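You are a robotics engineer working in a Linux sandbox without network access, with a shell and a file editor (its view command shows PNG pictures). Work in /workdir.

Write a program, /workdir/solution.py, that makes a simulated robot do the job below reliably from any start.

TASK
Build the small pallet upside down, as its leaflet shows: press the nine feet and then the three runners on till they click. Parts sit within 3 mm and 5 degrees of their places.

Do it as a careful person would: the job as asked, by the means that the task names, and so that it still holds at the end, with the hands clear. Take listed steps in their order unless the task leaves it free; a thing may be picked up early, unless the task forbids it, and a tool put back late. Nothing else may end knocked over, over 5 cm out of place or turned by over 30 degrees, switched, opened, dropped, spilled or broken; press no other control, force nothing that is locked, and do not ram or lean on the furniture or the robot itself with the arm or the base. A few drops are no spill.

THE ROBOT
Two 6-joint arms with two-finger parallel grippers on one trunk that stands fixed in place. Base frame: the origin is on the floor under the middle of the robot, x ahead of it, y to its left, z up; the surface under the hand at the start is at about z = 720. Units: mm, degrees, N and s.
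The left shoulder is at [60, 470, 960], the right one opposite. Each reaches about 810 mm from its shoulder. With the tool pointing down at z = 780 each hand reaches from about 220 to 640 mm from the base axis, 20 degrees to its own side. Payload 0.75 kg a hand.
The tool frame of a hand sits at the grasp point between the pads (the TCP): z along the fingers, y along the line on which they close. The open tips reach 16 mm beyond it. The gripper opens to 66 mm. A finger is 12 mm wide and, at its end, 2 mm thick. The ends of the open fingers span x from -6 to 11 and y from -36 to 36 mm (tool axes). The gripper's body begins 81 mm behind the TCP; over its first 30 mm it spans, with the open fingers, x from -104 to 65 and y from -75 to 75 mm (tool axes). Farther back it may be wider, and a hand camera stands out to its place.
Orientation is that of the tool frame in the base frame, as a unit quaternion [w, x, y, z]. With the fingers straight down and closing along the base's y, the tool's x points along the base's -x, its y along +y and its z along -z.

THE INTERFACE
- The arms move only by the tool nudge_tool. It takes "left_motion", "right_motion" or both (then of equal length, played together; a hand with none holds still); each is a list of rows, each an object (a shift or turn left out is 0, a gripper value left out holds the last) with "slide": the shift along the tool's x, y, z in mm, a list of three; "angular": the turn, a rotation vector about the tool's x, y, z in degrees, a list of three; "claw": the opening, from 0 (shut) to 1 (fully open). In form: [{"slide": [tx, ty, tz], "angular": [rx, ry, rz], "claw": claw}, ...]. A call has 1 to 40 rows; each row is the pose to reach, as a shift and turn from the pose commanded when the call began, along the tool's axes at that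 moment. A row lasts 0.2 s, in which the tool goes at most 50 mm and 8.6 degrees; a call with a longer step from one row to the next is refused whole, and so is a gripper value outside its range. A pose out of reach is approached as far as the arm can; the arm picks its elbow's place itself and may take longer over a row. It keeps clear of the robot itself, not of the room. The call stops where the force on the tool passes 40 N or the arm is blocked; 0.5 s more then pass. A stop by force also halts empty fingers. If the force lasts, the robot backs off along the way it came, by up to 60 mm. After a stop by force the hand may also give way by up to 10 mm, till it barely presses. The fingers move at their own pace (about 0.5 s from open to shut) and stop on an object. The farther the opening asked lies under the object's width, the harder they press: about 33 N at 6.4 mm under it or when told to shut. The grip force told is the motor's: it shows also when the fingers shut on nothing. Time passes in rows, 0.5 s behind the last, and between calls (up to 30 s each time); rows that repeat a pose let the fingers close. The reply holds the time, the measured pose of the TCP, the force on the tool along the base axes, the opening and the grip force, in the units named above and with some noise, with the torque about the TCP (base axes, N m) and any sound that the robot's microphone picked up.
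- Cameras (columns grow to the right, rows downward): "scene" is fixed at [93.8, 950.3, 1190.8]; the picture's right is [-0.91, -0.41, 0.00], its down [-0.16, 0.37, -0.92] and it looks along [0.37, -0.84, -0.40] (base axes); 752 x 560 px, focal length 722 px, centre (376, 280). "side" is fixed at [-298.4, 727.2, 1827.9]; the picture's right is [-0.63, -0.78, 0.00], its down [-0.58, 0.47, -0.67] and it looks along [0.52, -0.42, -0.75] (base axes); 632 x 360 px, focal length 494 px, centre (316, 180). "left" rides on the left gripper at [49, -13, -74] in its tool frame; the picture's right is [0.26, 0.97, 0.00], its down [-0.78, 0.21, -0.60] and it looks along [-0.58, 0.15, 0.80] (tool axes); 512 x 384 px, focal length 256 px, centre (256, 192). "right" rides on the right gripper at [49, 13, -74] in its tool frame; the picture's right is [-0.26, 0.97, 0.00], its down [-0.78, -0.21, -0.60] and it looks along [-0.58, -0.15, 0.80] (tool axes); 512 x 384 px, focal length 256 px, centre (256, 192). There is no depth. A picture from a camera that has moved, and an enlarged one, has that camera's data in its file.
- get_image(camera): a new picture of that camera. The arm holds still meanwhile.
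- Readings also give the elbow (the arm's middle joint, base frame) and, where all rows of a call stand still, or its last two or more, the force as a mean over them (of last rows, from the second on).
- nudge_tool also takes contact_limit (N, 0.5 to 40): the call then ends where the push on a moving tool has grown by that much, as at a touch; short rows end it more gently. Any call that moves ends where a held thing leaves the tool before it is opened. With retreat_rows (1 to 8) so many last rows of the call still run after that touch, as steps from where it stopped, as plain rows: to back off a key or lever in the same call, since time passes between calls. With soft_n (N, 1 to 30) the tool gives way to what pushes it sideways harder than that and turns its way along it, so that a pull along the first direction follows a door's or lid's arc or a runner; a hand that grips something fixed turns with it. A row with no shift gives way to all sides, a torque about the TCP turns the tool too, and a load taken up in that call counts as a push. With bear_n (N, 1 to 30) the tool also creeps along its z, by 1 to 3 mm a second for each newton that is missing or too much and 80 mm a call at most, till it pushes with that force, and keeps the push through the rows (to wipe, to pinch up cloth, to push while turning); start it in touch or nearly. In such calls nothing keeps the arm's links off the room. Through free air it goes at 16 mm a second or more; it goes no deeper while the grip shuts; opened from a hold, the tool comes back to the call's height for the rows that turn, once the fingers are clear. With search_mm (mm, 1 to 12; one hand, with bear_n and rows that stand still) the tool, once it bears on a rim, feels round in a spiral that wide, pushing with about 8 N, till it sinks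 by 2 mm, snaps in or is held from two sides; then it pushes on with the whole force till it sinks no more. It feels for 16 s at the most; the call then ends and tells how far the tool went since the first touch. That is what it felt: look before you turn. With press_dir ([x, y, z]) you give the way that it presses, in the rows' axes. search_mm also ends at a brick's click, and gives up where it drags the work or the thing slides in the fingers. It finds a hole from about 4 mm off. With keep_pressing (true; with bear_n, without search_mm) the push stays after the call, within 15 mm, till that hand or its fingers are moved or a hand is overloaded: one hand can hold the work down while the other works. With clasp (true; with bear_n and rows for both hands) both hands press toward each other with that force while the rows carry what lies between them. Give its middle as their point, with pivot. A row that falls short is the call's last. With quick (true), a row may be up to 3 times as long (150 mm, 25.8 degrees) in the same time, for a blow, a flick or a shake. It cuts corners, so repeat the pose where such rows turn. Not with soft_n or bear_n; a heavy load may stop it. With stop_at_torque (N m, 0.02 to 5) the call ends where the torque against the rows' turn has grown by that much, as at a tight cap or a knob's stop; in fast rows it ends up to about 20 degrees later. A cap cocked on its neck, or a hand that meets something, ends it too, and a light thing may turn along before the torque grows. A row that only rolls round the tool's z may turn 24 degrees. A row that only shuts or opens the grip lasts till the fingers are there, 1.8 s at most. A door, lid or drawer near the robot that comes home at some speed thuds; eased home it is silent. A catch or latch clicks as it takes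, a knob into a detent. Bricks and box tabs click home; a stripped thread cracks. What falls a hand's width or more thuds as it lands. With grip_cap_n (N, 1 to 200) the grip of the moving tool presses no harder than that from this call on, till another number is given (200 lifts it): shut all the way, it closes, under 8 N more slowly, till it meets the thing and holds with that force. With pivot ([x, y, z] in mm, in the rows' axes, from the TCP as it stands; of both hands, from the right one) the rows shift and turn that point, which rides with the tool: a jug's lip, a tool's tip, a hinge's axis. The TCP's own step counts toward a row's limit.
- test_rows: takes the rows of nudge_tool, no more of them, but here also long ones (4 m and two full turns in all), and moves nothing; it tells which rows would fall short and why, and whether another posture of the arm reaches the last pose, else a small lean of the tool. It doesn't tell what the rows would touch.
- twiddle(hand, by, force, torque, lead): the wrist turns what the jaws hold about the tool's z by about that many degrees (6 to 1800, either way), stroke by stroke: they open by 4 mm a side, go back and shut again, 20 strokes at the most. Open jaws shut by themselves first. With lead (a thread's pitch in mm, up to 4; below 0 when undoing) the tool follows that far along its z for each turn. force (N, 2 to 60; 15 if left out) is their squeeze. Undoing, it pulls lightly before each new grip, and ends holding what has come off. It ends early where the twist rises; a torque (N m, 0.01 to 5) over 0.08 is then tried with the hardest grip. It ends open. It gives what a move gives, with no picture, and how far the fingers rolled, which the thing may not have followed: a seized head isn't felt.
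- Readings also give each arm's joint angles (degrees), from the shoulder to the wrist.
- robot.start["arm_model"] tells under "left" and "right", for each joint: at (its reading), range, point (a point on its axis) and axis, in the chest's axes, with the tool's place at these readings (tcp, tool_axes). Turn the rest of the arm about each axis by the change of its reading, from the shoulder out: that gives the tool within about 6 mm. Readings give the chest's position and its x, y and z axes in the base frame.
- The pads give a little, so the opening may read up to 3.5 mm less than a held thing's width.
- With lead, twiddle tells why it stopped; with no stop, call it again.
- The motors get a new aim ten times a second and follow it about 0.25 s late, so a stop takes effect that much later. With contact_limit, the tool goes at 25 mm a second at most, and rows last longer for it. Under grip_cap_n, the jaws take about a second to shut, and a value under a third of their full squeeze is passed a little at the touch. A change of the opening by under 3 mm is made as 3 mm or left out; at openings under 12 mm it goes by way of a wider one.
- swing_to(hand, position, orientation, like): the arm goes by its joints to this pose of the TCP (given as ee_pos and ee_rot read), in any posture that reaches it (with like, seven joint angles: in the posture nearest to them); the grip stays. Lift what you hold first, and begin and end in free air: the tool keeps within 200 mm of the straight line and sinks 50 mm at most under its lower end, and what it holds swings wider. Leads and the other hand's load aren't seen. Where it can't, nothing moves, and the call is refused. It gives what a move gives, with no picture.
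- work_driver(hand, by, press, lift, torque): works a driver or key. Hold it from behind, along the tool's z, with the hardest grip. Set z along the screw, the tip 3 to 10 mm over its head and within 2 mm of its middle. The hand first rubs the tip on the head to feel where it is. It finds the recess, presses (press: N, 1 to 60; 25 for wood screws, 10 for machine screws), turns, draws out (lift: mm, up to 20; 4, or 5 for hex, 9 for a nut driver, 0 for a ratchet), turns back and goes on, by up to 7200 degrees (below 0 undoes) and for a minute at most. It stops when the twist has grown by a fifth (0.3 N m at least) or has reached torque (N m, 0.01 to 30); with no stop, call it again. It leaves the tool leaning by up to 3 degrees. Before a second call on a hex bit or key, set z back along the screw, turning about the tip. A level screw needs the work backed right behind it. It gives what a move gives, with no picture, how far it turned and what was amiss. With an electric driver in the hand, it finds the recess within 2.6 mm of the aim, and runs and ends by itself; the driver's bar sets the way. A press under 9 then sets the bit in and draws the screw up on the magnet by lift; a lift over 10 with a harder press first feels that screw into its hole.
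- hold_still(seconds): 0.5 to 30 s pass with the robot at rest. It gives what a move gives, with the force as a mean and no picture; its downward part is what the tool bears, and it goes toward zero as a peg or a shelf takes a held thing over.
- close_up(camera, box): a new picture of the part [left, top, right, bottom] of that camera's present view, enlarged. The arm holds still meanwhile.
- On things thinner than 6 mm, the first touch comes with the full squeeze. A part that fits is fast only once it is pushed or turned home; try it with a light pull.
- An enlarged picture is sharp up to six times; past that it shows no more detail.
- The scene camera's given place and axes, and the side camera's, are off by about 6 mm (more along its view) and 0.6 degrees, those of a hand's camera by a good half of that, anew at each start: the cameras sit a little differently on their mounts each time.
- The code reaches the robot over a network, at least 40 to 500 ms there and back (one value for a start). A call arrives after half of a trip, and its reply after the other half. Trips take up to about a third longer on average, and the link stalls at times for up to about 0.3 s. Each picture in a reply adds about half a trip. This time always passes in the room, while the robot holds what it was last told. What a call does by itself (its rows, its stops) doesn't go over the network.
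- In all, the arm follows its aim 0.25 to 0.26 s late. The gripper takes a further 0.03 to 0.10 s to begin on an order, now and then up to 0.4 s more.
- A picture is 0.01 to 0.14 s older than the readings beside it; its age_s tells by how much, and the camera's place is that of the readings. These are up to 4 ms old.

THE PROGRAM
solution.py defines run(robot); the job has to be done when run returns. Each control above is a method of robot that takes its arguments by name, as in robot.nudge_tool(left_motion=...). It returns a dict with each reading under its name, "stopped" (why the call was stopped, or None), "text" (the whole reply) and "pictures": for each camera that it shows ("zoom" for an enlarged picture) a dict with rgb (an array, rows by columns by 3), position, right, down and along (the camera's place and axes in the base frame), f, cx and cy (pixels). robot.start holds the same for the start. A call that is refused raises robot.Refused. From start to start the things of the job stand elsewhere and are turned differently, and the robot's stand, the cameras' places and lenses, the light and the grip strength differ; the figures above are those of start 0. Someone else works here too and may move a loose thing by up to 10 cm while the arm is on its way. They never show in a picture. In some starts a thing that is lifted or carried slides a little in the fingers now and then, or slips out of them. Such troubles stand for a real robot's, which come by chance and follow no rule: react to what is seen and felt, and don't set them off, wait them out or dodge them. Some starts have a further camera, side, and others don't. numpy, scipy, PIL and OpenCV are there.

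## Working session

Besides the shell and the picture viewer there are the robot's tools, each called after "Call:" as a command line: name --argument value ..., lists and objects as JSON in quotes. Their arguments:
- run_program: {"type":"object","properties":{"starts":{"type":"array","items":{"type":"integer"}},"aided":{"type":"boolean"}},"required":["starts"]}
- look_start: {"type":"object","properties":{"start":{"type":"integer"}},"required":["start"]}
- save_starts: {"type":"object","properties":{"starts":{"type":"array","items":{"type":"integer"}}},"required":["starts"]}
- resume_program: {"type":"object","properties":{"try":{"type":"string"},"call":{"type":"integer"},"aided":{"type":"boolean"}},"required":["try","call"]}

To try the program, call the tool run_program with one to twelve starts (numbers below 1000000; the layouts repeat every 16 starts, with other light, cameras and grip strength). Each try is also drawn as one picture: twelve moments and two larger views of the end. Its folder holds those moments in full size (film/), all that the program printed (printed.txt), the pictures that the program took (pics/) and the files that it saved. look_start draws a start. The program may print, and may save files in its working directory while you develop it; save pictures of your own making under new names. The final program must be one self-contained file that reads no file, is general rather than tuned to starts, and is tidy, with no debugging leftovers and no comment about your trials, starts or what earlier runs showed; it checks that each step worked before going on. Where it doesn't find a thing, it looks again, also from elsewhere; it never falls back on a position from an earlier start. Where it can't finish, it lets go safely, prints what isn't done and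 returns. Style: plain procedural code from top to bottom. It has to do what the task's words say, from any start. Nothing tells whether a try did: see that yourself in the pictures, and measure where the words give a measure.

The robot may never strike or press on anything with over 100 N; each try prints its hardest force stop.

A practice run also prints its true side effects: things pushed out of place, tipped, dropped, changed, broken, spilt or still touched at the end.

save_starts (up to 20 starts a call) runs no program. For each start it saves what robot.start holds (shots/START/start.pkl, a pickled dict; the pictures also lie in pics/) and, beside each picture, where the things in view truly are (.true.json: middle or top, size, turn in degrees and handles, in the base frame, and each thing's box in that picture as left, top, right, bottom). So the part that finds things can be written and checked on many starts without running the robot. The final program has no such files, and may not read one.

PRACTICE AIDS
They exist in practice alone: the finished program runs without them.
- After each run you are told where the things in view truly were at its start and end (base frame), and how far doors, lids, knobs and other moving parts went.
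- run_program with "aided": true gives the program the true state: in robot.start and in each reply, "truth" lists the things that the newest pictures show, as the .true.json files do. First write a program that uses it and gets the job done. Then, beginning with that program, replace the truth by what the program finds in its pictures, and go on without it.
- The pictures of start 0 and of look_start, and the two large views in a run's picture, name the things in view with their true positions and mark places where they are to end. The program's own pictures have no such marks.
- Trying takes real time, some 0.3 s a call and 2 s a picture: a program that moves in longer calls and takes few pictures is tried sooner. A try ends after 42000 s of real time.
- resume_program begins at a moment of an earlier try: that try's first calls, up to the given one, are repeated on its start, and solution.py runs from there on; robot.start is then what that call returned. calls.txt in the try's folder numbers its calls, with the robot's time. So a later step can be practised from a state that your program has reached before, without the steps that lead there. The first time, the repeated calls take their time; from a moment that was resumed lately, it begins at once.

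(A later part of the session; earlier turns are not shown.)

```bash
cd /workdir && ls && cat mk.sh && wc -l src/*.py && cat src/core.py
```

```text
cal1.py
cal2.py
dv.py
ed.py
fit1.py
fit2.py
fit3.py
found.pkl
fr1.py
fr2.py
gp.py
kin.py
lay.py
mk.sh
mkcal.py
mont.py
off.py
pics
refit.py
runs
shots
solution.py
src
src_v20
start0
stiff.py
sv.py
t1.py
t10.py
t11.py
t12.py
t13.py
t14.py
t15.py
t16.py
t17.py
t18.py
t19.py
t2.py
t20.py
t21.py
t22.py
t23.py
t24.py
t3.py
t4.py
t5.py
t6.py
t7.py
t8.py
t9.py
v
vis.py
#!/bin/bash
cd /workdir; if [ "$1" = final ]; then cat src/core.py src/see.py src/job.py > solution.py; else cat src/core.py src/see.py src/job.py src/dbg.py > solution.py; fi; python -c "import ast;ast.parse(open('solution.py').read())"
    6 src/cal107.py
    6 src/cal108.py
  640 src/core.py
   87 src/dbg.py
   23 src/exp1.py
   45 src/exp2.py
  105 src/exp3.py
   78 src/exp4.py
   24 src/exp5.py
   15 src/exp6.py
  469 src/job.py
   14 src/scen.py
   27 src/scen2.py
  351 src/see.py
 1890 total
import cv2
import numpy as np
from scipy.optimize import least_squares
from scipy.spatial.transform import Rotation

SIDE = {"left": 1, "right": -1}
UP = np.array([0.0, 0.0, 1.0])
TABLE_Z = 720.0
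TRAY_Z = 724.0
CARRY_Z = 885.0
CLEAR_Z = 838.0

UPPER_ARM = np.array([59.55, 0.0, 300.0])
FOREARM = 300.0
HAND_LENGTH = 199.7
JOINT_LOW = np.array([-175.0, -104.0, 2.0, -175.0, -105.0, -175.0])
JOINT_HIGH = np.array([175.0, 70.0, 178.0, 175.0, 126.0, 175.0])
JOINT_STIFFNESS = np.array([100.0, 265.0, 260.0, 100.0, 300.0, 100.0])
JOINT_SAG = np.array([0.0, -0.6, 0.1, 0.0, -0.3, 0.0])

DECK_Z = 746.0
RIB_Z = 742.0
ROW_X = 118.4
COLUMN_Y = 168.0
RING_RADIUS = 25.6
RIBS_X = (-79.2, -39.1, 39.1, 79.2)
RIBS_Y = (-126.0, -84.0, -42.0, 42.0, 84.0, 126.0)
FOOT_SEAT_Z = 766.0
RUNNER_SEAT_Z = 812.0
SOCKETS = [(x, y) for x in (ROW_X, 0.0, -ROW_X) for y in (-COLUMN_Y, 0.0, COLUMN_Y)]

# Calibration of an arm: joint offsets (6), camera shift (3) and turn (3), base shift (3) and lean (2), elbow sag.
CALIBRATION_SPREAD = np.array([1.5, 1.0, 1.0, 3, 3, 3, 3, 3, 3, 0.4, 0.4, 0.4, 4, 4, 12, 0.4, 0.4, 0.4])

# Costs of a planned move.
FEASIBLE = 150.0
IMPOSSIBLE = 1e4

world = {}
arms = {}


class Trouble(Exception):
    """The job can't go on."""


class Mishap(Exception):
    """A step went wrong and can be tried again after a new look."""


# ---------------------------------------------------------------- geometry

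def turn(vector):
    """Rotation matrix of a rotation vector in degrees."""
    return cv2.Rodrigues(np.radians(np.asarray(vector, float)))[0]


def turn_of(matrix):
    return np.degrees(Rotation.from_matrix(matrix).as_rotvec())


def about_y(degrees):
    c, s = np.cos(np.radians(degrees)), np.sin(np.radians(degrees))
    return np.array([[c, 0, s], [0, 1, 0], [-s, 0, c]])


def about_z(degrees):
    c, s = np.cos(np.radians(degrees)), np.sin(np.radians(degrees))
    return np.array([[c, -s, 0], [s, c, 0], [0, 0, 1]])


def unit(vector):
    return vector / np.maximum(np.linalg.norm(vector, axis=-1, keepdims=True), 1e-9)


def wrap(degrees, period=360.0):
    return (degrees + period / 2) % period - period / 2


def heading(vector):
    return np.degrees(np.arctan2(vector[1], vector[0]))


def pointing(yaw, tilt):
    """Tool axes with the fingers down, leaning by tilt toward the compass direction yaw."""
    return about_z(yaw) @ about_y(180.0 - tilt)


# ---------------------------------------------------------------- kinematics

def shoulder(hand):
    return np.array([60.0, 470.0 * SIDE[hand], 960.0])


def chain(hand, q):
    """Nominal tool place, tool axes and Jacobian (mm and degrees per degree) at joint angles q."""
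    sign = -SIDE[hand]
    base = shoulder(hand)
    upper = about_z(sign * q[0]) @ about_y(q[1])
    elbow = base + upper @ UPPER_ARM
    fore = upper @ about_y(q[2])
    wrist = elbow + FOREARM * fore[:, 2]
    pitched = fore @ about_z(sign * q[3]) @ about_y(q[4])
    axes = pitched @ about_z(sign * q[5])
    place = wrist + HAND_LENGTH * axes[:, 2]
    spin = np.array([sign * UP, upper[:, 1], upper[:, 1], sign * fore[:, 2], pitched[:, 1], sign * axes[:, 2]])
    lever = place - np.array([base, base, elbow, wrist, wrist, wrist])
    return place, axes, np.vstack([np.radians(np.cross(spin, lever)).T, spin.T])


def true_tool(hand, q, calibration=None):
    """Where the tool truly is when the joints read q."""
    c = arms[hand]["calibration"] if calibration is None else calibration
    angles = q + c[:6]
    angles[2] += c[17] * np.sin(np.radians(q[1] + q[2]))
    place, axes, jacobian = chain(hand, angles)
    lean = turn([c[15], c[16], 0.0])
    return shoulder(hand) + c[12:15] + lean @ (place - shoulder(hand)), lean @ axes, jacobian


def true_camera(hand, q, calibration=None):
    c = arms[hand]["calibration"] if calibration is None else calibration
    place, axes, _ = true_tool(hand, q, c)
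    return place + axes @ (arms[hand]["camera_place"] + c[6:9]), axes @ turn(c[9:12]) @ arms[hand]["camera_axes"]


def solve_joints(hand, q, place, axes):
    """Joint readings near q at which the tool truly has a pose."""
    weight = np.array([1, 1, 1, 3.0, 3.0, 3.0])
    q = np.array(q, float)
    for _ in range(40):
        p, a, jacobian = true_tool(hand, q)
        miss = np.r_[place - p, turn_of(axes @ a.T)] * weight
        jacobian = jacobian * weight[:, None]
        step = np.linalg.solve(jacobian.T @ jacobian + 0.02 * np.eye(6), jacobian.T @ miss)
        q += step * min(1.0, 15.0 / max(np.abs(step).max(), 1e-9))
        q[2] = max(q[2], 14.0)
        if np.abs(miss).max() < 0.03 or np.abs(step).max() < 0.003:
            break
    return q


def joints_for(hand, place, axes):
    """Joint readings, with the wrist bent downward, that put the tool close to a pose."""
    c, sign = arms[hand]["calibration"], -SIDE[hand]
    lean = turn([c[15], c[16], 0.0])
    axes = lean.T @ axes
    wrist = lean.T @ (place - true_shoulder(hand)) - HAND_LENGTH * axes[:, 2]
    upper, crook = np.linalg.norm(UPPER_ARM), np.arctan2(UPPER_ARM[0], UPPER_ARM[2])
    bend = np.arccos(np.clip((wrist @ wrist - upper ** 2 - FOREARM ** 2) / (2 * upper * FOREARM), -1, 0.99))
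    rise = np.arctan2(np.hypot(*wrist[:2]), wrist[2]) - np.arctan2(FOREARM * np.sin(bend), upper + FOREARM * np.cos(bend))
    local = (about_z(heading(wrist)) @ about_y(np.degrees(rise + bend))).T @ axes
    return np.array([sign * heading(wrist), np.degrees(rise - crook), np.degrees(bend + crook),
                     sign * heading(local[:, 2]), np.degrees(np.arccos(np.clip(local[2, 2], -1, 1))),
                     sign * heading(local[2] * [-1, 1, 1])]) - c[:6]


def true_shoulder(hand):
    return shoulder(hand) + arms[hand]["calibration"][12:15]


def bearing(hand, place):
    """The compass direction in which a place lies from a hand's shoulder."""
    return heading(place - true_shoulder(hand))


def reach_of(hand, place, axes):
    return np.linalg.norm(place - HAND_LENGTH * axes[:, 2] - true_shoulder(hand))


def within_reach(hand, place, axes, limit=580.0):
    """The place, drawn toward the shoulder if the wrist could not get there."""
    toward = unit((true_shoulder(hand) - place + HAND_LENGTH * axes[:, 2]) * [1, 1, 0])
    return place + toward * max(0.0, reach_of(hand, place, axes) - limit)


def joints_of(hand, reply):
    """Joint readings, refined by the finer reading of the tool's pose."""
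    q = np.delete(np.array(reply[hand + "_joint angles"], float), 2)
    w, x, y, z = reply[hand + "_ee_rot"]
    place, axes, jacobian = chain(hand, q)
    miss = np.r_[reply[hand + "_ee_pos"] - place, turn_of(Rotation.from_quat([x, y, z, w]).as_matrix() @ axes.T)]
    weight = np.array([1 / 0.1] * 3 + [1 / 0.06] * 3)
    jacobian = jacobian * weight[:, None]
    return q + np.linalg.solve(jacobian.T @ jacobian + np.eye(6) / 0.04 ** 2, jacobian.T @ (miss * weight))


def note(reply):
    for hand, arm in arms.items():
        if hand + "_joint angles" in reply:
            arm["q"] = joints_of(hand, reply)
            arm["width"] = reply[hand + "_grip_width"]
    world["snaps"] += sum("snap" in line or "click" in line for line in reply["text"].splitlines() if "heard" in line)
    return reply


def tool(hand):
    return true_tool(hand, arms[hand]["q"])[:2]


def camera_axes_of(picture):
    u, _, vt = np.linalg.svd(np.array([picture["right"], picture["down"], picture["along"]], float).T)
    return u @ vt


def set_up(robot):
    world.clear()
    arms.clear()
    world.update(deck=np.array([450.0, 50.0, 0.0]), loose=[], fitted=[], bench=[], failed=[], snaps=0, surveys=0)
    for hand in SIDE:
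        q = joints_of(hand, robot.start)
        place, axes, _ = chain(hand, q)
        picture = robot.start["pictures"][hand]
        arms[hand] = {"q": q, "aim": (place, axes), "width": robot.start[hand + "_grip_width"], "load": None,
                      "calibration": np.zeros(len(CALIBRATION_SPREAD)),
                      "lead": np.zeros(6), "bias": JOINT_SAG,
                      "camera_place": axes.T @ (np.array(picture["position"]) - place),
                      "camera_axes": axes.T @ camera_axes_of(picture)}


# ---------------------------------------------------------------- pictures

def view_of(picture, place, axes):
    rgb = picture["rgb"].astype(np.float32)
    return {"rgb": rgb, "place": place, "axes": axes, "f": picture["f"],
            "centre": np.array([picture["cx"] - 0.5, picture["cy"] - 0.5])}


def project(view, points):
    """Pixels and depths of points."""
    local = (np.asarray(points, float) - view["place"]) @ view["axes"]
    depth = local[..., 2]
    pixels = view["f"] * local[..., :2] / np.maximum(depth, 1.0)[..., None] + view["centre"]
    return np.where(depth[..., None] > 1.0, pixels, -1e4), depth


def sample(image, pixels):
    pixels = np.clip(pixels, -1e4, 1e4).astype(np.float32)
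    return cv2.remap(image, pixels[..., 0], pixels[..., 1], cv2.INTER_LINEAR)


def plane_grid(centre, half_x, half_y, z, step):
    x, y = np.meshgrid(np.arange(-half_x, half_x + step / 2, step), np.arange(-half_y, half_y + step / 2, step),
                       indexing="ij")
    return np.stack([x + centre[0], y + centre[1], np.full_like(x, z)], -1)


def blue_layers(view):
    """Brightness of a view and its mask of deck-blue pixels."""
    if "blue" not in view:
        rgb = cv2.GaussianBlur(view["rgb"], (0, 0), 0.6)
        view["blue"] = view["free"] * (rgb[..., 2] - 1.15 * np.maximum(rgb[..., 0], rgb[..., 1]) > 6)
        view["deck_light"] = 0.5 * (rgb[..., 1] + rgb[..., 2])
    return view["deck_light"], view["blue"]


# ---------------------------------------------------------------- the deck

def on_deck(deck, x, y, z):
    """World place of a point given in the deck's axes; deck is (x, y, yaw)."""
    return about_z(deck[2]) @ np.array([x, y, z], float) + [deck[0], deck[1], 0.0]


def in_deck(points):
    return (points - np.r_[world["deck"][:2], 0.0]) @ about_z(world["deck"][2])


def floor_under(points):
    """The height of what a loose part rests on there."""
    local = np.abs(in_deck(points))
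    return np.where((local[..., 0] < 152) & (local[..., 1] < 202), RIB_Z, TABLE_Z + 2)


def deck_marks():
    """Points and normals on the rings' outer edges and along the ribs' middles, and which of them are ribs."""
    rows = []
    for x, y in SOCKETS:
        for a in np.radians(np.arange(0, 360, 10)):
            rows.append([x + RING_RADIUS * np.cos(a), y + RING_RADIUS * np.sin(a), DECK_Z, np.cos(a), np.sin(a), 0, 0])
    for x in RIBS_X:
        rows += [[x, y, RIB_Z, 1, 0, 0, 1] for y in np.arange(-189, 190, 6.0) if np.abs(y - np.array(RIBS_Y)).min() > 5]
    for y in RIBS_Y:
        rows += [[x, y, RIB_Z, 0, 1, 0, 1] for x in np.arange(-138, 139, 6.0) if np.abs(x - np.array(RIBS_X)).min() > 5]
    rows = np.array(rows, float)
    return rows[:, :3], rows[:, 3:6], rows[:, 6] > 0


DECK_MARKS = deck_marks()


def peaks(response, offsets):
    """Place and height of the highest peak in each row; the height is 0 where a row has none."""
    inner = response[:, 1:-1]
    crest = np.where((inner >= response[:, :-2]) & (inner >= response[:, 2:]), inner, 0.0)
    best = crest.argmax(1) + 1
    k = np.arange(len(response))
    a, b, c = response[k, best - 1], response[k, best], response[k, best + 1]
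    shift = np.clip(0.5 * (a - c) / np.minimum(a - 2 * b + c, -1e-6), -1, 1)
    return offsets[best] + shift * (offsets[1] - offsets[0]), crest.max(1)


def hidden_by(feet, eye, points):
    """Which of the points lie behind one of these feet as seen from eye."""
    hidden = np.zeros(len(points), bool)
    rays = unit(points - eye)
    for foot in feet:
        for height in (0, 10, 20, 28):
            toward = foot["place"] + height * foot["axes"][:, 2] - eye
            hidden |= (np.linalg.norm(np.cross(rays, toward), axis=1) < 22) & (rays @ toward < np.linalg.norm(points - eye, axis=1))
    return hidden


def fit_camera_to_deck(view, deck, reaches, spread, feet):
    """Moves a view's camera until the deck's ribs and rings match; spread is its doubt in mm and degrees."""
    light, blue = blue_layers(view)
    blue = cv2.erode(blue, np.ones((3, 3), np.uint8))
    points, normals, is_rib = DECK_MARKS
    points = points @ about_z(deck[2]).T + [deck[0], deck[1], 0.0]
    normals = normals @ about_z(deck[2]).T
    moved = dict(view)
    prior = np.diag(np.repeat([spread[0], spread[1]], 3) ** -2.0)
    for reach in reaches:
        pixels, depth = project(moved, points)
        along = unit(project(moved, points + np.cross(UP, normals))[0] - pixels)
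        across = np.stack([along[:, 1], -along[:, 0]], 1)
        scale = (across * (project(moved, points + normals)[0] - pixels)).sum(1)
        across *= np.sign(scale)[:, None]
        scale = np.maximum(np.abs(scale), 1e-3)
        offsets = np.linspace(-reach, reach, 25)
        line = pixels[:, None] + across[:, None] * (offsets * scale[:, None])[..., None]
        side = across[:, None] * np.where(is_rib, np.maximum(2.4 * scale, 1.6), np.maximum(0.5 * scale, 1.0))[:, None, None]
        before, middle, after = sample(light, line - side), sample(light, line), sample(light, line + side)
        offset, height = peaks(np.where(is_rib[:, None], middle - 0.5 * (before + after), before - after), offsets)
        seen = (depth > 20) & (scale > 0.2) & (sample(blue, line).min(1) > 0.5) & ~hidden_by(feet, moved["place"], points)
        found = seen & (height > 4)
        target = pixels + across * (offset * scale)[:, None]
        for _ in range(3):
            local = (points - moved["place"]) @ moved["axes"]
            z = np.maximum(local[:, 2:], 1.0)
            miss = ((target - project(moved, points)[0]) * across).sum(1)
            pull = moved["f"] / z * np.c_[across, -(across * local[:, :2]).sum(1, keepdims=True) / z] @ moved["axes"].T
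            jacobian = -np.c_[pull, np.radians(np.cross(points - moved["place"], pull))]
            weight = found / (1 + (miss / (0.2 * reach * scale + 0.1)) ** 2) / (0.6 ** 2 + (0.5 * scale) ** 2)
            weight *= np.where(is_rib, 1.0, 0.5)
            information = jacobian.T @ (jacobian * weight[:, None])
            so_far = np.r_[moved["place"] - view["place"], turn_of(moved["axes"] @ view["axes"].T)]
            step = np.linalg.solve(information + prior, jacobian.T @ (weight * miss) - prior @ so_far)
            moved["place"] = moved["place"] + step[:3]
            moved["axes"] = turn(step[3:]) @ moved["axes"]
    good = found & (np.abs(miss) < 0.5 + 0.6 * scale)
    moved.update(information=information, matches=int(good.sum()), share=good.sum() / max(seen.sum(), 1),
                 ring_matches=int((good & ~is_rib).sum()))
    return moved


def deck_pattern(step):
    grid = plane_grid((0, 0), 165, 215, 0, step / 3)
    x, y = grid[..., 0], grid[..., 1]
    inside = (np.abs(x) < 150) & (np.abs(y) < 200)
    top = np.zeros_like(inside)
    for sx, sy in SOCKETS:
        top |= np.abs(np.hypot(x - sx, y - sy) - 21) < 4.5
    for rib in RIBS_X:
        top |= inside & (np.abs(x - rib) < 1.5)
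    for rib in RIBS_Y:
        top |= inside & (np.abs(y - rib) < 1.5)
    top = cv2.GaussianBlur(top.astype(np.float32), (0, 0), 3.0)[::3, ::3]
    return (top - cv2.GaussianBlur(top, (0, 0), 8 / step)) * inside[::3, ::3], inside[::3, ::3].astype(np.float32)


def search_deck(view, around, span, yaws, scales):
    """Likely poses (x, y, yaw, scale) of the deck in a view, the best first."""
    step = 3.0
    light, blue = blue_layers(view)
    pattern, inside = deck_pattern(step)
    outline = np.where(inside > 0, 1.0, -3.0).astype(np.float32)
    grid = plane_grid((0, 0), 165 + span, 215 + span, 0, step)
    found = []
    for yaw in yaws:
        for scale in scales:
            pixels = project(view, scale * grid @ about_z(yaw).T + [around[0], around[1], RIB_Z + 1])[0]
            mask, flat = sample(blue, pixels), np.log(sample(light, pixels) + 15)
            mean = cv2.GaussianBlur(flat * mask, (0, 0), 8 / step) / (cv2.GaussianBlur(mask, (0, 0), 8 / step) + 1e-3)
            score = cv2.matchTemplate((flat - mean) * mask, pattern, cv2.TM_CCORR)
            score += 0.02 * cv2.matchTemplate(mask, outline, cv2.TM_CCORR)
            _, value, _, (j, i) = cv2.minMaxLoc(score)
            middle = scale * about_z(yaw) @ [i * step - span, j * step - span, 0]
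            found.append((value, (around[0] + middle[0], around[1] + middle[1], yaw, scale)))
    return [pose for _, pose in sorted(found, reverse=True)]


def is_good_fit(fit):
    return fit["matches"] >= 120 and fit["share"] > 0.6 and (fit["ring_matches"] >= 20 or len(world["fitted"]) > 2)


def locate_from_deck(view, span, yaw_span):
    """The pose of a poorly known camera in the deck's own frame, or None."""
    fits, deck = [], world["deck"]
    yaws = deck[2] + np.arange(-yaw_span, yaw_span + 1, 2)
    for x, y, yaw, scale in search_deck(view, deck, span, yaws, (0.94, 1.0, 1.06))[:3]:
        back = about_z(-yaw)
        guess = dict(view, axes=back @ view["axes"], place=back @ (view["place"] - [x, y, RIB_Z]) / scale + RIB_Z * UP)
        fit = fit_camera_to_deck(guess, np.zeros(3), (9, 9, 6, 6, 4, 2.5, 2), (30, 8),
                                 [seat for seat in world["fitted"] if seat["shape"] is FOOT])
        fits.append(fit)
        if is_good_fit(fit) and fit["share"] > 0.75:
            break
    best = max(fits, key=lambda fit: fit["matches"])
    return best if is_good_fit(best) else None


# ---------------------------------------------------------------- motion

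def send(robot, hand, poses, claw=None):
    """Plays commanded poses (in the readings' frame) as rows, splitting steps that are too long."""
    arm, path = arms[hand], []
    place, axes = arm["aim"]
    for p, a in poses:
        swing = turn_of(a @ axes.T)
        pieces = int(max(np.linalg.norm(p - place) / 48, np.linalg.norm(swing) / 8.3)) + 1
        path += [(place + (p - place) * i / pieces, turn(swing * i / pieces) @ axes) for i in range(1, pieces + 1)]
        place, axes = p, a
    for first in range(0, len(path), 40):
        place, axes = arm["aim"]
        rows = [{"slide": (axes.T @ (p - place)).tolist(), "angular": turn_of(axes.T @ a).tolist()}
                for p, a in path[first:first + 40]]
        if claw is not None:
            for row in rows:
                row["claw"] = float(claw)
        reply = note(robot.nudge_tool(**{hand + "_motion": rows}))
        arm["aim"] = path[first:first + 40][-1]
        if reply["stopped"]:
            arm["aim"] = chain(hand, arm["q"])[:2]
            break
        if "out of reach" in reply["text"]:
            renew_aim(hand)
            reply = dict(reply, stopped="out of reach")
            break
    if arm["load"] and (arm["width"] < 20 or "left the tool" in reply["text"]):
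        arm["load"] = None
        raise Mishap("a part slipped from the " + hand + " hand")
    return reply


def command_for(hand, q):
    """The joint command that brings the joints to q against their sag and friction."""
    radius = np.linalg.norm((chain(hand, q)[0] - shoulder(hand))[:2])
    return q + arms[hand]["bias"] + arms[hand]["lead"] * [0.18, 0.45 + 0.0012 * radius, 0.35, 0.25, 0.3, 0.25]


def renew_aim(hand):
    """Reckons the commanded pose anew from where the arm rests."""
    arm = arms[hand]
    arm["bias"] = JOINT_SAG
    arm["aim"] = chain(hand, command_for(hand, arm["q"]))[:2]


def follow(robot, hand, waypoints, claw=None, pace=30.0, learn=True):
    """Leads the joints through waypoints, with the commands ahead of them by the joints' friction."""
    arm = arms[hand]
    waypoints = np.array([arm["q"]] + list(waypoints))
    poses = [chain(hand, q)[:2] for q in waypoints]
    lengths = [max(np.linalg.norm(b[0] - a[0]) / pace, np.linalg.norm(turn_of(b[1] @ a[1].T)) / 5.0, 1e-6)
               for a, b in zip(poses, poses[1:])]
    marks = np.r_[0, np.cumsum(lengths)]
    count = int(np.ceil(marks[-1])) + 1
    stations = marks[-1] * (0.5 - 0.5 * np.cos(np.pi * np.arange(1, count + 1) / count))
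    last, aims = waypoints[0], []
    for s in stations:
        q = np.array([np.interp(s, marks, joint) for joint in waypoints.T])
        arm["lead"] = np.clip(arm["lead"] + (q - last) / 0.2, -1, 1)
        aims.append(chain(hand, command_for(hand, q))[:2])
        last = q
    if send(robot, hand, aims, claw)["stopped"]:
        raise Mishap("the " + hand + " arm was stopped on its way")
    if np.linalg.norm(chain(hand, arm["q"])[0] - poses[-1][0]) > 40:
        renew_aim(hand)
        raise Mishap("the " + hand + " arm didn't get to its aim")
    if learn:
        jacobian = chain(hand, last)[2] * np.array([1, 1, 1, 3.0, 3.0, 3.0])[:, None]
        felt = jacobian.T @ jacobian
        miss = np.linalg.solve(felt + 0.3 * np.eye(6), felt @ (last - arm["q"]))
        arm["bias"] = np.clip(arm["bias"] + 0.6 * np.clip(miss, -1.5, 1.5), -4, 4)


def joint_path(hand, q, targets):
    """Joint waypoints from q on that take the true tool along straight lines through the target poses."""
    place, axes, _ = true_tool(hand, q)
    waypoints = []
    for goal_place, goal_axes in targets:
        swing = turn_of(goal_axes @ axes.T)
        pieces = int(max(np.linalg.norm(goal_place - place) / 25, np.linalg.norm(swing) / 15)) + 1
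        for i in range(1, pieces + 1):
            q = solve_joints(hand, q, place + (goal_place - place) * i / pieces, turn(swing * i / pieces) @ axes)
            waypoints.append(q)
        place, axes = goal_place, goal_axes
    return waypoints


def move(robot, hand, place, axes, pace=30.0, learn=True):
    follow(robot, hand, joint_path(hand, arms[hand]["q"], [(place, axes)]), None, pace, learn)


def settle(robot, hand, place, axes, tolerance):
    """Moves slowly to a nearby pose, and once or twice more if the arm comes to rest beside it."""
    bias = arms[hand]["bias"]
    for _ in range(3):
        move(robot, hand, place, axes, 15.0)
        miss = np.linalg.norm((tool(hand)[0] - place) * [1, 1, 0.6])
        if miss < tolerance or miss > 12:
            break
    if miss > tolerance + 3.5:
        arms[hand]["bias"] = bias
        raise Mishap("something is in the way of the " + hand + " hand")


def overhead(hand, place, axes):
    return within_reach(hand, np.r_[place[:2], max(place[2], CARRY_Z)], axes, 588.0)


def hand_points(width):
    """Points on the fingers, and on the rail and the cameras behind them, in the tool's axes."""
    fingers = [[x * (6.5 + 0.29 * back), side * (width / 2 + outer * (3 + 0.42 * back)), 16 - back]
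               for back in range(0, 73, 12) for x in (-1, 0, 1) for outer in (0, 1) for side in (-1, 1)]
    rail = [[x, y, -81] for x in (-25, 25) for y in range(-75, 76, 25)]
    cameras = [[x, y, z] for x, z in ((45, -62), (65, -72), (65, -90), (-60, -111), (-104, -111)) for y in (-25, 0, 25)]
    return np.array(fingers + rail + cameras, float)


def travel(robot, hand, place, axes, claw=None):
    """Goes up, across with the wrist's joints turning evenly and all that it carries kept high, and down to a pose."""
    load, carried = arms[hand]["load"], hand_points(66)
    if load:
        carried = np.vstack([carried, np.vstack(load["shape"]) @ load["axes"].T + load["place"]])
    here, attitude = tool(hand)
    here, there = overhead(hand, here, attitude), overhead(hand, place, axes)
    waypoints = joint_path(hand, arms[hand]["q"], [(here, attitude)])
    first, last = waypoints[-1], solve_joints(hand, joints_for(hand, there, axes), there, axes)
    pieces = int(max(np.linalg.norm(there - here) / 30, np.abs(last - first).max() / 6)) + 1
    for share in np.arange(1, pieces + 1) / pieces:
        q = first + share * (last - first)
        for _ in range(8):
            p, a, jacobian = true_tool(hand, q)
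            jacobian, target = jacobian[:3, :3], here + share * (there - here)
            target[2] = max(target[2], CLEAR_Z - (carried @ a[2]).min())
            q[:3] += np.linalg.solve(jacobian.T @ jacobian + 0.5 * np.eye(3), jacobian.T @ (target - p))
            q[2] = max(q[2], 25.0)
        waypoints.append(q)
    follow(robot, hand, waypoints + joint_path(hand, last, [(place, axes)]), claw)
    if np.linalg.norm(tool(hand)[0] - place) > 18 or np.abs(arms[hand]["bias"] - JOINT_SAG).max() > 2.5:
        renew_aim(hand)
        move(robot, hand, place, axes)


def set_claw(robot, hand, claw):
    send(robot, hand, [arms[hand]["aim"]] * 3, claw)


def look(robot, hand):
    """A view from a hand's camera at rest, with its calibrated pose."""
    arm = arms[hand]
    weight = np.array([1 / 0.1] * 3 + [1 / 0.02] * 3)
    for _ in range(3):
        picture = robot.get_image(camera=hand)["pictures"][hand]
        axes = camera_axes_of(picture) @ arm["camera_axes"].T
        place = np.array(picture["position"]) - axes @ arm["camera_place"]
        p, a, jacobian = chain(hand, arm["q"])
        jacobian = jacobian * weight[:, None]
        miss = np.r_[place - p, turn_of(axes @ a.T)] * weight
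        arm["q"] = arm["q"] + np.linalg.solve(jacobian.T @ jacobian + np.eye(6) / 0.5 ** 2, jacobian.T @ miss)
        if np.abs(miss).max() < 15:
            break
    view = view_of(picture, *true_camera(hand, arm["q"]))
    view.update(q=arm["q"].copy(), tool=tool(hand), width=arm["width"])
    return layers(view)


def park(robot, hand):
    rest = np.array([300.0, 400.0 * SIDE[hand], 990.0])
    if np.linalg.norm(tool(hand)[0] - rest) > 50:
        travel(robot, hand, rest, pointing(-15.0 * SIDE[hand], 0))


# ---------------------------------------------------------------- calibration

def fit_calibration(hand, fits, deck_is_known):
    """Fits an arm's calibration, and the deck's pose if unknown, to camera poses; gives each pose's miss in mm."""
    roots = [np.linalg.cholesky(np.linalg.inv(np.linalg.inv(fit["information"] + 1e-4 * np.eye(6))
                                              + np.diag([0.25] * 3 + [0.05] * 3) ** 2)).T for fit in fits]
    spread = np.r_[CALIBRATION_SPREAD, 200.0, 200.0, 20.0]
    if deck_is_known:
        spread[[0, 12, 13, 18, 19, 20]] = 3.0, 30.0, 30.0, 0.01, 0.01, 0.001

    def misses(c):
        deck = world["deck"] + c[18:]
        back = about_z(-deck[2])
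        poses = [true_camera(hand, fit["q"], c) for fit in fits]
        return np.array([np.r_[fit["place"] - back @ (p - [deck[0], deck[1], 0.0]), turn_of(fit["axes"] @ a.T @ back.T)]
                         for fit, (p, a) in zip(fits, poses)])

    def residuals(c):
        return np.r_[np.concatenate([root @ miss for root, miss in zip(roots, misses(c))]), c / spread]

    c = least_squares(residuals, np.r_[arms[hand]["calibration"], 0.0, 0.0, 0.0], x_scale=spread).x
    lengths = np.linalg.norm(misses(c) * [1, 1, 1, 4, 4, 4], axis=1)
    arms[hand]["calibration"] = c[:18]
    world["deck"] = world["deck"] + c[18:]
    return lengths


# Per pose: place from the deck's middle (y toward the hand's side), height, yaw off the arm's line, tilt, roll.
CALIBRATION_POSES = [(-150, 130, 940, 0, -12, 0), (-60, 230, 860, -20, 5, -45), (-40, 90, 840, 15, 25, 0),
                     (-170, 30, 850, 25, 10, 55), (-130, 60, 900, -30, 20, 15), (-40, 20, 900, 0, 15, -75),
                     (-190, 230, 850, -10, 0, 0), (30, 200, 880, -10, 15, -70), (-110, 110, 830, 10, -10, 20)]


def calibrate(robot, hand, deck_is_known):
    """Finds an arm's reading errors, and the deck, from several views of the deck."""
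    side = SIDE[hand]
    for _ in range(3):
        fits = []
        arms[hand]["calibration"] = np.zeros(len(CALIBRATION_SPREAD))
        for dx, dy, z, yaw, tilt, roll in CALIBRATION_POSES:
            place = np.array([world["deck"][0] + dx, world["deck"][1] + side * dy, z if fits else 950.0])
            axes = pointing(bearing(hand, place) + side * yaw, tilt) @ about_z(-side * roll)
            try:
                move(robot, hand, within_reach(hand, place, axes), axes)
            except Mishap as mishap:
                print("looking from where the hand is:", mishap)
            view = look(robot, hand)
            fit = locate_from_deck(view, 50, 6) if fits else locate_from_deck(view, 170, 16)
            if fit is None:
                continue
            fits.append(fit)
            misses = fit_calibration(hand, fits, deck_is_known)
            if misses.max() > 6:
                break
        if len(fits) >= 7 and misses.max() < 3:
            return
    raise Trouble("the " + hand + " hand's camera doesn't find the deck")
```

```bash
cd /workdir && cat src/see.py
```

```text
# ---------------------------------------------------------------- shapes in pictures

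def circle(radius, z, count=28):
    angles = np.linspace(0, 2 * np.pi, count, endpoint=False)
    return np.stack([radius * np.cos(angles), radius * np.sin(angles), np.full(count, z)], 1)


def stadium(radius, z):
    ends = circle(radius, z, 40)
    sides = [[x, y, z] for x in np.arange(-110.0, 111.0, 10.0) for y in (-radius, radius)]
    return np.vstack([ends + np.outer(np.sign(ends[:, 0] + 1e-6), [120.0, 0, 0]), sides])


# A shape is a list of convex pieces. A foot's origin is its middle, a runner's the middle of its top.
FOOT = [np.vstack([circle(12.5, -32), circle(15, -29.5), circle(15, -20)]),
        np.vstack([circle(24.5, -20), circle(24.5, -17.5), circle(22, -10.5)]),
        np.vstack([circle(22, -10.5), circle(21, 18), circle(21, 31), circle(20, 32)])]
FOOT_SCORE = 0.55
SURE_SCORE = 0.62
RUNNER_SCORE = 0.5
WIDE_REACHES = (12, 10, 8, 6, 4, 3, 2, 1.5)
FOOT_TOP = [circle(21, 32)]
FOOT_HOLE = [circle(15.3, 29.8)]
RUNNER = [np.vstack([stadium(24, 0), stadium(24, -14)])]
RUNNER_PEGS = [np.vstack([circle(12.5, -26), circle(15, -23.5), circle(15, -14)]) + [x, 0, 0] for x in (-ROW_X, 0, ROW_X)]


def finger_points(width):
    """Corners of the two fingers in the tool's axes."""
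    corners = np.array([[x * half, y, z] for x in (-1, 1) for half, y, z in
                        ((6.5, 0, 16), (6.5, 3, 16), (26, 1, -50), (26, 30, -50), (26, 1, -62), (26, 34, -62))])
    return [(corners + [0, width / 2, 0]) * [1, side, 1] for side in (-1, 1)]


def layers(view):
    """A view's darkness and yellowness, and the mask of what the fingers don't hide."""
    if "dark" not in view:
        rgb = cv2.GaussianBlur(view["rgb"], (0, 0), 0.7)
        bluish = np.maximum(cv2.GaussianBlur(rgb[..., 2] - 1.15 * rgb[..., 0], (0, 0), 0.8) - 3, 0)
        view["dark"] = -np.log(rgb.mean(2) + 2 * bluish + 8)
        view["yellow"] = 4 * np.maximum(rgb[..., :2].min(2) - rgb[..., 2], 0) / (rgb.sum(2) + 200)
        free = np.zeros(rgb.shape[:2], np.uint8)
        free[3:-3, 3:-3] = 1
        place, axes = view["tool"]
        for finger in finger_points(view["width"]):
            pixels = project(view, finger @ axes.T + place)[0]
            hull = cv2.convexHull(np.round(pixels).astype(np.int32))
            cv2.fillConvexPoly(free, hull, 0)
            cv2.polylines(free, [hull], True, 0, int(view["f"] / 25))
        view["free"] = free.astype(np.float32)
    return view


def outline(view, shape, place, axes, spacing=3.0):
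    """Points about every few mm along a shape's outline in a view, and their outward normals in the picture."""
    rims = []
    for piece in shape:
        points = piece @ axes.T + place
        pixels, depth = project(view, points)
        if depth.min() < 12:
            points, pixels = points[depth >= 12], pixels[depth >= 12]
        if len(points) < 8:
            return np.zeros((0, 3)), np.zeros((0, 2))
        order = cv2.convexHull(pixels.astype(np.float32), returnPoints=False)[:, 0]
        order = np.r_[order, order[0]]
        sides = unit(np.diff(pixels[order], axis=0))
        rims.append((points[order], pixels[order], np.stack([sides[:, 1], -sides[:, 0]], 1)))
    all_points, all_normals = [], []
    for k, (points, _, normals) in enumerate(rims):
        rays = unit(points[1:] + points[:-1] - 2 * view["place"])
        marks = np.r_[0, np.cumsum(np.linalg.norm(np.cross(np.diff(points, axis=0), rays), axis=1))]
        stations = np.arange(spacing / 2, marks[-1], spacing)
        side = np.searchsorted(marks, stations) - 1
        points = np.stack([np.interp(stations, marks, coordinate) for coordinate in points.T], 1)
        pixels, depth = project(view, points)
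        outer = np.ones(len(points), bool)
        for _, corners, outward in rims[:k] + rims[k + 1:]:
            outer &= (pixels @ outward.T - (corners[:-1] * outward).sum(1)).max(1) > -0.1 * view["f"] / depth
        all_points.append(points[outer])
        all_normals.append(normals[side][outer])
    return np.vstack(all_points), np.vstack(all_normals)


def edge_marks(view, shape, place, axes):
    """A shape's edges in a view, with signs: 1 where the layer is higher inside, -1 where lower, 0 where either."""
    points, normals = outline(view, shape, place, axes)
    marks = [(points, normals, np.ones(len(points)))]
    if shape is FOOT and unit(view["place"] - place - 32 * axes[:, 2]) @ axes[:, 2] > 0.2:
        lit = axes[2, 2] > 0.7
        marks[0][2][lit & ((points - place) @ axes[:, 2] > 30.5)] = 0
        in_the_open = lit and np.linalg.norm(view["place"] - place - 32 * axes[:, 2]) > 105
        for ring, sign in ((FOOT_HOLE, 1), (FOOT_TOP, -1))[:1 + int(in_the_open)]:
            points, normals = outline(view, ring, place, axes)
            outward = unit((points - place) @ axes[:, :2]) @ axes[:, :2].T
            shown = sign * (outward * unit(view["place"] - points)).sum(1) < -0.05
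            marks.append((points[shown], normals[shown], np.full(shown.sum(), sign)))
    return [np.concatenate(column) for column in zip(*marks)]


def edge_steps(image, pixels, step, signs):
    rise = sample(image, pixels - step) - sample(image, pixels + step)
    return np.where(signs == 0, np.abs(rise) - 0.05, signs * rise)


def layer_of(view, shape):
    return view["dark" if shape is FOOT else "yellow"]


def edge_scores(views, shape, place, axes, shifts, gap):
    """How well a shape's edges show in the views for each shift, from -1 to 1."""
    total, count = np.zeros(len(shifts)), np.zeros(len(shifts))
    for view in views:
        points, normals, signs = edge_marks(view, shape, place, axes)
        if len(points):
            pixels, depth = project(view, points + shifts[:, None])
            step = normals * np.maximum(gap * view["f"] / np.maximum(depth, 20), 1.2)[..., None]
            seen = sample(view["free"], pixels) > 0.99
            total += (seen * np.tanh(edge_steps(layer_of(view, shape), pixels, step, signs) / 0.15)).sum(1)
            count += seen.sum(1)
    return total / (count + 15)


def fit_shape(views, shape, place, axes, frame, spread, reaches):
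    """The pose near the given one at which a shape's edges match the views; spread is its doubt along frame's axes."""
    frame = np.kron(np.eye(2), frame)
    prior = frame @ np.diag(np.array(spread, float) ** -2) @ frame.T
    first_place, first_axes = place, axes
    for reach in reaches:
        pulls, bodies, misses, heights = [], [], [], []
        for view in views:
            points, normals, signs = edge_marks(view, shape, place, axes)
            if not len(points):
                continue
            pixels, depth = project(view, points)
            scale = (view["f"] / depth)[:, None]
            offsets = np.linspace(-reach, reach, 21)
            line = pixels[:, None] + normals[:, None] * (offsets * scale)[..., None]
            step = (normals * np.maximum(0.5 * scale, 1.0))[:, None]
            offset, height = peaks(edge_steps(layer_of(view, shape), line, step, signs[:, None]), offsets)
            found = (sample(view["free"], line).min(1) > 0.99) & (height > 0.04)
            local = (points - view["place"]) @ view["axes"]
            pull = np.c_[normals, -(normals * local[:, :2]).sum(1) / depth] @ view["axes"].T
            pulls.append(pull[found])
            bodies.append(points[found] - place)
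            misses.append(offset[found])
            heights.append(height[found])
        if not pulls:
            break
        jacobian = np.c_[np.vstack(pulls), np.radians(np.cross(np.vstack(bodies), np.vstack(pulls)))]
        miss, strength = np.concatenate(misses), np.minimum(np.concatenate(heights) / 0.2, 1.0)
        so_far = np.r_[place - first_place, turn_of(axes @ first_axes.T)]
        step = np.zeros(6)
        for _ in range(5):
            weight = strength / (1 + ((miss - jacobian @ step) / (0.25 * reach + 0.1)) ** 2)
            step = np.linalg.solve(jacobian.T @ (jacobian * weight[:, None]) + prior,
                                   jacobian.T @ (weight * miss) - prior @ so_far)
        place, axes = place + step[:3], turn(step[3:]) @ axes
    score = edge_scores(views, shape, place, axes, np.zeros((1, 3)), 1.0)
    return {"shape": shape, "place": place, "axes": axes, "score": score[0]}


def shifts_within(span, step):
    shifts = plane_grid((0, 0), span, span, 0.0, step).reshape(-1, 3)
    return shifts[np.linalg.norm(shifts, axis=1) <= span + 0.1]


# ---------------------------------------------------------------- finding feet

def is_standing(foot):
    return foot["axes"][2, 2] > 0.95


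def refit_foot(views, foot, reaches=(3, 2, 1.5)):
    if is_standing(foot):
        return fit_shape(views, FOOT, foot["place"], np.eye(3), np.eye(3), (10, 10, 2, 0.01, 0.01, 0.01), reaches)
    lies_flat = abs(foot["axes"][2, 2]) < 0.2 and floor_under(foot["place"]) < RIB_Z
    frame = about_z(heading(foot["axes"][:, 2]))
    return fit_shape(views, FOOT, foot["place"], foot["axes"], frame, (10, 10, 2, 0.01, 3 if lies_flat else 10, 10), reaches)


def resting_at(spot, axes):
    """A foot in an attitude on what is under a spot; on the deck it sinks between the ribs."""
    floor, height = floor_under(spot), -(np.vstack(FOOT) @ axes[2]).min()
    return {"place": np.r_[spot[:2], floor + (height + 1 if floor < RIB_Z else 23)], "axes": axes}


def is_grey(views, place):
    """Whether the views show something dark and without colour at a place."""
    shares = []
    for view in views:
        pixels = project(view, place + shifts_within(10, 5)[None])[0]
        free = sample(view["free"], pixels) > 0.99
        rgb = sample(view["rgb"], pixels)[free]
        if len(rgb):
            shares.append(np.mean(np.ptp(rgb, axis=1) < 12 + 0.35 * rgb.max(1)))
    return bool(shares) and np.median(shares) > 0.7


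def match_foot(views, guesses, span, taken=()):
    """The best match of a foot within span of one of these poses, which share a spot, and off the taken places."""
    shifts, tries = shifts_within(span, 3.0), []
    for other in taken:
        shifts = shifts[np.linalg.norm((guesses[0]["place"] + shifts - other)[:, :2], axis=1) > 38]
    if not len(shifts):
        return dict(guesses[0], score=0.0)
    for guess in guesses:
        scores = edge_scores(views, FOOT, guess["place"], guess["axes"], shifts, 2.2)
        tries.append((scores.max(), len(tries), dict(guess, place=guess["place"] + shifts[scores.argmax()])))
    fits = [refit_foot(views, foot, (4, 3, 2, 1.5)) for _, _, foot in sorted(tries, reverse=True)[:6]]
    best = max(fits, key=lambda fit: fit["score"])
    return best if is_grey(views, best["place"]) else dict(best, score=0.0)


def dark_spots(views, centre, half_x, half_y):
    """Places where the views agree on something dark and foot-sized, the plainest first."""
    step = 4.0
    grid = plane_grid(centre, half_x, half_y, 755.0, step)
    total, count = np.zeros(grid.shape[:2], np.float32), np.zeros(grid.shape[:2], np.float32)
    for view in views:
        pixels = project(view, grid)[0]
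        free, dark = sample(view["free"], pixels), sample(view["dark"], pixels)
        near, wide = [cv2.GaussianBlur(np.dstack([free * dark, free]), (0, 0), blur / step) for blur in (10, 32)]
        steep = unit(view["place"] - grid)[..., 2].astype(np.float32)
        weight = np.maximum(near[..., 1] - 0.6, 0) * steep ** 4
        total += weight * np.minimum(near[..., 0] / (near[..., 1] + 1e-4) - wide[..., 0] / (wide[..., 1] + 1e-4), 0.5)
        count += weight
    strength = cv2.GaussianBlur(total / (count + 0.02), (0, 0), 1.0)
    i, j = np.nonzero((strength >= cv2.dilate(strength, np.ones((7, 7), np.uint8))) & (strength > 0.08))
    return grid[i, j][np.argsort(-strength[i, j])][:40]


def find_feet(views, centre, half_x, half_y):
    """All feet that the views show in an area: upright, leaning, lying or upside down."""
    spots, feet = dark_spots(views, centre, half_x, half_y), []
    fallen = [about_z(yaw) @ about_y(tilt) for tilt, step in ((22, 30), (45, 20), (70, 20), (93, 15), (135, 30), (180, 360))
              for yaw in range(0, 360, step)]
    for attitudes, least in (([np.eye(3)], SURE_SCORE), (fallen + [np.eye(3)], FOOT_SCORE)):
        found = []
        for spot in spots:
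            patch = spot + shifts_within(30, 15)[None]
            near = [view for view in views if sample(view["free"], project(view, patch)[0]).mean() > 0.3]
            if near:
                guesses = [resting_at(spot, axes) for axes in attitudes]
                found.append(match_foot(near, guesses, 30, [foot["place"] for foot in feet]))
        for foot in sorted(found, key=lambda foot: -foot["score"]):
            if foot["score"] > least and all(np.linalg.norm((foot["place"] - other["place"])[:2]) > 38 for other in feet):
                feet.append(foot)
    return feet


# ---------------------------------------------------------------- finding runners

def refit_runner(views, runner, reaches=(6, 4, 3, 2, 1.5)):
    """Fits a runner at its expected height, slope and lengthwise place or, if that matches clearly better, at another."""
    axes, frame = runner["axes"], about_z(heading(runner["axes"][:, 0]))
    slides = np.arange(-110, 111, 2.0)
    scores = edge_scores(views, RUNNER, runner["place"], axes, np.outer(slides, axes[:, 0]), 2.0) + 0.08 * (slides == 0)
    place = runner["place"] + slides[scores.argmax()] * axes[:, 0]
    kept, free = [fit_shape(views, RUNNER, place, axes, frame, spread, reaches)
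                  for spread in ((15, 15, 0.3, 0.1, 0.05, 5), (15, 15, 3, 1, 1, 5))]
    return free if free["score"] > kept["score"] + 0.035 else kept


def fit_rolled_runner(views, runner):
    """The best match of a runner that leans or lies on its side near a level one."""
    fits, frame = [], about_z(heading(runner["axes"][:, 0]))
    for roll in (-90, -50, -25, 25, 50, 90):
        axes = frame @ turn([roll, 0, 0])
        place = np.r_[runner["place"][:2], floor_under(runner["place"]) + 17] + 9 * axes[:, 2] + 8 * abs(axes[2, 1]) * UP
        fits.append(fit_shape(views, RUNNER + RUNNER_PEGS, place, axes, frame, (15, 15, 8, 8, 2, 5), WIDE_REACHES))
    return dict(max(fits, key=lambda fit: fit["score"]), shape=RUNNER)


def find_runners(views, centre, half_x, half_y):
    """All runners that the views show in an area."""
    step, found = 4.0, []
    cells = plane_grid((0, 0), 160, 160, 0.0, step)
    for height in (749.0, 770.0, 815.0):
        grid = plane_grid(centre, half_x, half_y, height, step)
        total, count = np.zeros(grid.shape[:2], np.float32), np.zeros(grid.shape[:2], np.float32)
        for view in views:
            pixels = project(view, grid)[0]
            weight = sample(view["free"], pixels) * unit(view["place"] - grid)[..., 2].astype(np.float32) ** 4
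            total += weight * np.clip(sample(view["yellow"], pixels) / 0.4, 0, 1)
            count += weight
        yaws, maps = np.arange(-90, 90, 4), []
        for yaw in yaws:
            local = np.abs(cells @ about_z(yaw))
            beyond = np.hypot(np.maximum(local[..., 0] - 120, 0), local[..., 1]) - 24
            inside, border = beyond < 0, (beyond > 4) & (beyond < 16)
            maps.append(cv2.filter2D(total / (count + 0.01), -1, (inside / inside.sum() - border / border.sum()).astype(np.float32),
                                     borderType=cv2.BORDER_CONSTANT))
        best = np.max(maps, 0)
        for i, j in zip(*np.nonzero((best >= cv2.dilate(best, np.ones((11, 11), np.uint8))) & (best > 0.25))):
            axes = about_z(yaws[np.argmax([scores[i, j] for scores in maps])])
            runner = fit_shape(views, RUNNER, grid[i, j], axes, axes, (30, 15, 15, 0.1, 3, 6), WIDE_REACHES)
            if runner["place"][2] < 760 and floor_under(runner["place"]) < RIB_Z:
                runner = refit_runner(views, {"place": np.r_[runner["place"][:2], TRAY_Z + 26],
                                              "axes": about_z(heading(runner["axes"][:, 0]))})
            if runner["score"] < 0.85:
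                rolled = fit_rolled_runner(views, runner)
                runner = rolled if rolled["score"] > runner["score"] + 0.08 else runner
            found.append(runner)
    runners = []
    for runner in sorted(found, key=lambda runner: -runner["score"]):
        gaps = [np.cross(runner["place"] - other["place"], other["axes"][:, 0])[2] for other in runners]
        if runner["score"] > RUNNER_SCORE and all(abs(gap) > 35 for gap in gaps):
            runners.append(runner)
    return runners


# ---------------------------------------------------------------- looking while holding a part

def fit_load(view, load):
    """The pose in the tool's axes of a held part, which may have slid or turned between the pads."""
    grasp, frame = view["tool"]
    shape, fits = load["shape"], []
    if shape is FOOT:
        shifts, spread = shifts_within(12, 1.5)[:, [0, 2, 1]], (8, 2, 8, 2, 10, 2)
        swings = [about_y(angle) for angle in range(-24, 25, 4)]
    else:
        shifts, spread = np.outer(np.arange(-14, 7), load["axes"][:, 2]), (1, 1.5, 1, 1, 8, 2)
        swings = [about_y(angle) for angle in range(-12, 13, 3)]
        swings += [turn(side * angle * load["axes"][:, 0]) for angle in (8, 13, 18, 23) for side in (-1, 1)]
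    for swing in swings:
        place, axes = grasp + frame @ swing @ load["place"], frame @ swing @ load["axes"]
        scores = edge_scores([view], shape, place, axes, shifts @ frame.T, 1.0)
        fits.append(fit_shape([view], shape, place + frame @ shifts[scores.argmax()], axes, frame, spread, (2.5, 2, 1.5, 1, 1)))
    place, axes = grasp + frame @ load["place"], frame @ load["axes"]
    slid = max(fits, key=lambda fit: fit["score"] - 0.005 * np.linalg.norm(
        np.r_[fit["place"] - place, turn_of(fit["axes"] @ axes.T)]))
    kept = fit_shape([view], shape, place, axes, frame, np.minimum(spread, (2, 2, 2, 1, 0.5, 1)), (2.5, 2, 1.5, 1, 1))
    best = slid if slid["score"] > kept["score"] + 0.08 else kept
    return dict(best, place=frame.T @ (best["place"] - grasp), axes=frame.T @ best["axes"])


def follow_deck(view, x, y, parts):
    """Renews the deck's pose from a view, truest around its point (x, y); tells whether the deck seems in its place."""
    deck, feet = world["deck"], [part for part in parts if part["shape"] is FOOT]
    near = fit_camera_to_deck(view, deck, (4, 2.5, 2), (2, 0.4), feet)
    wide = fit_camera_to_deck(view, deck, (9, 9, 6, 4, 2.5, 2), (6, 0.7), feet)
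    fit = wide if wide["matches"] > 1.2 * near["matches"] + 10 else near
    if fit["matches"] < 25 or fit["share"] < 0.68:
        return fit["share"] >= 0.55
    swing = view["axes"] @ fit["axes"].T
    seen = view["place"] + swing @ (on_deck(deck, x, y, DECK_Z) - fit["place"])
    yaw = deck[2] + turn_of(swing)[2]
    world["deck"] = np.r_[(seen - about_z(yaw) @ [x, y, 0.0])[:2], yaw]
    return True
```

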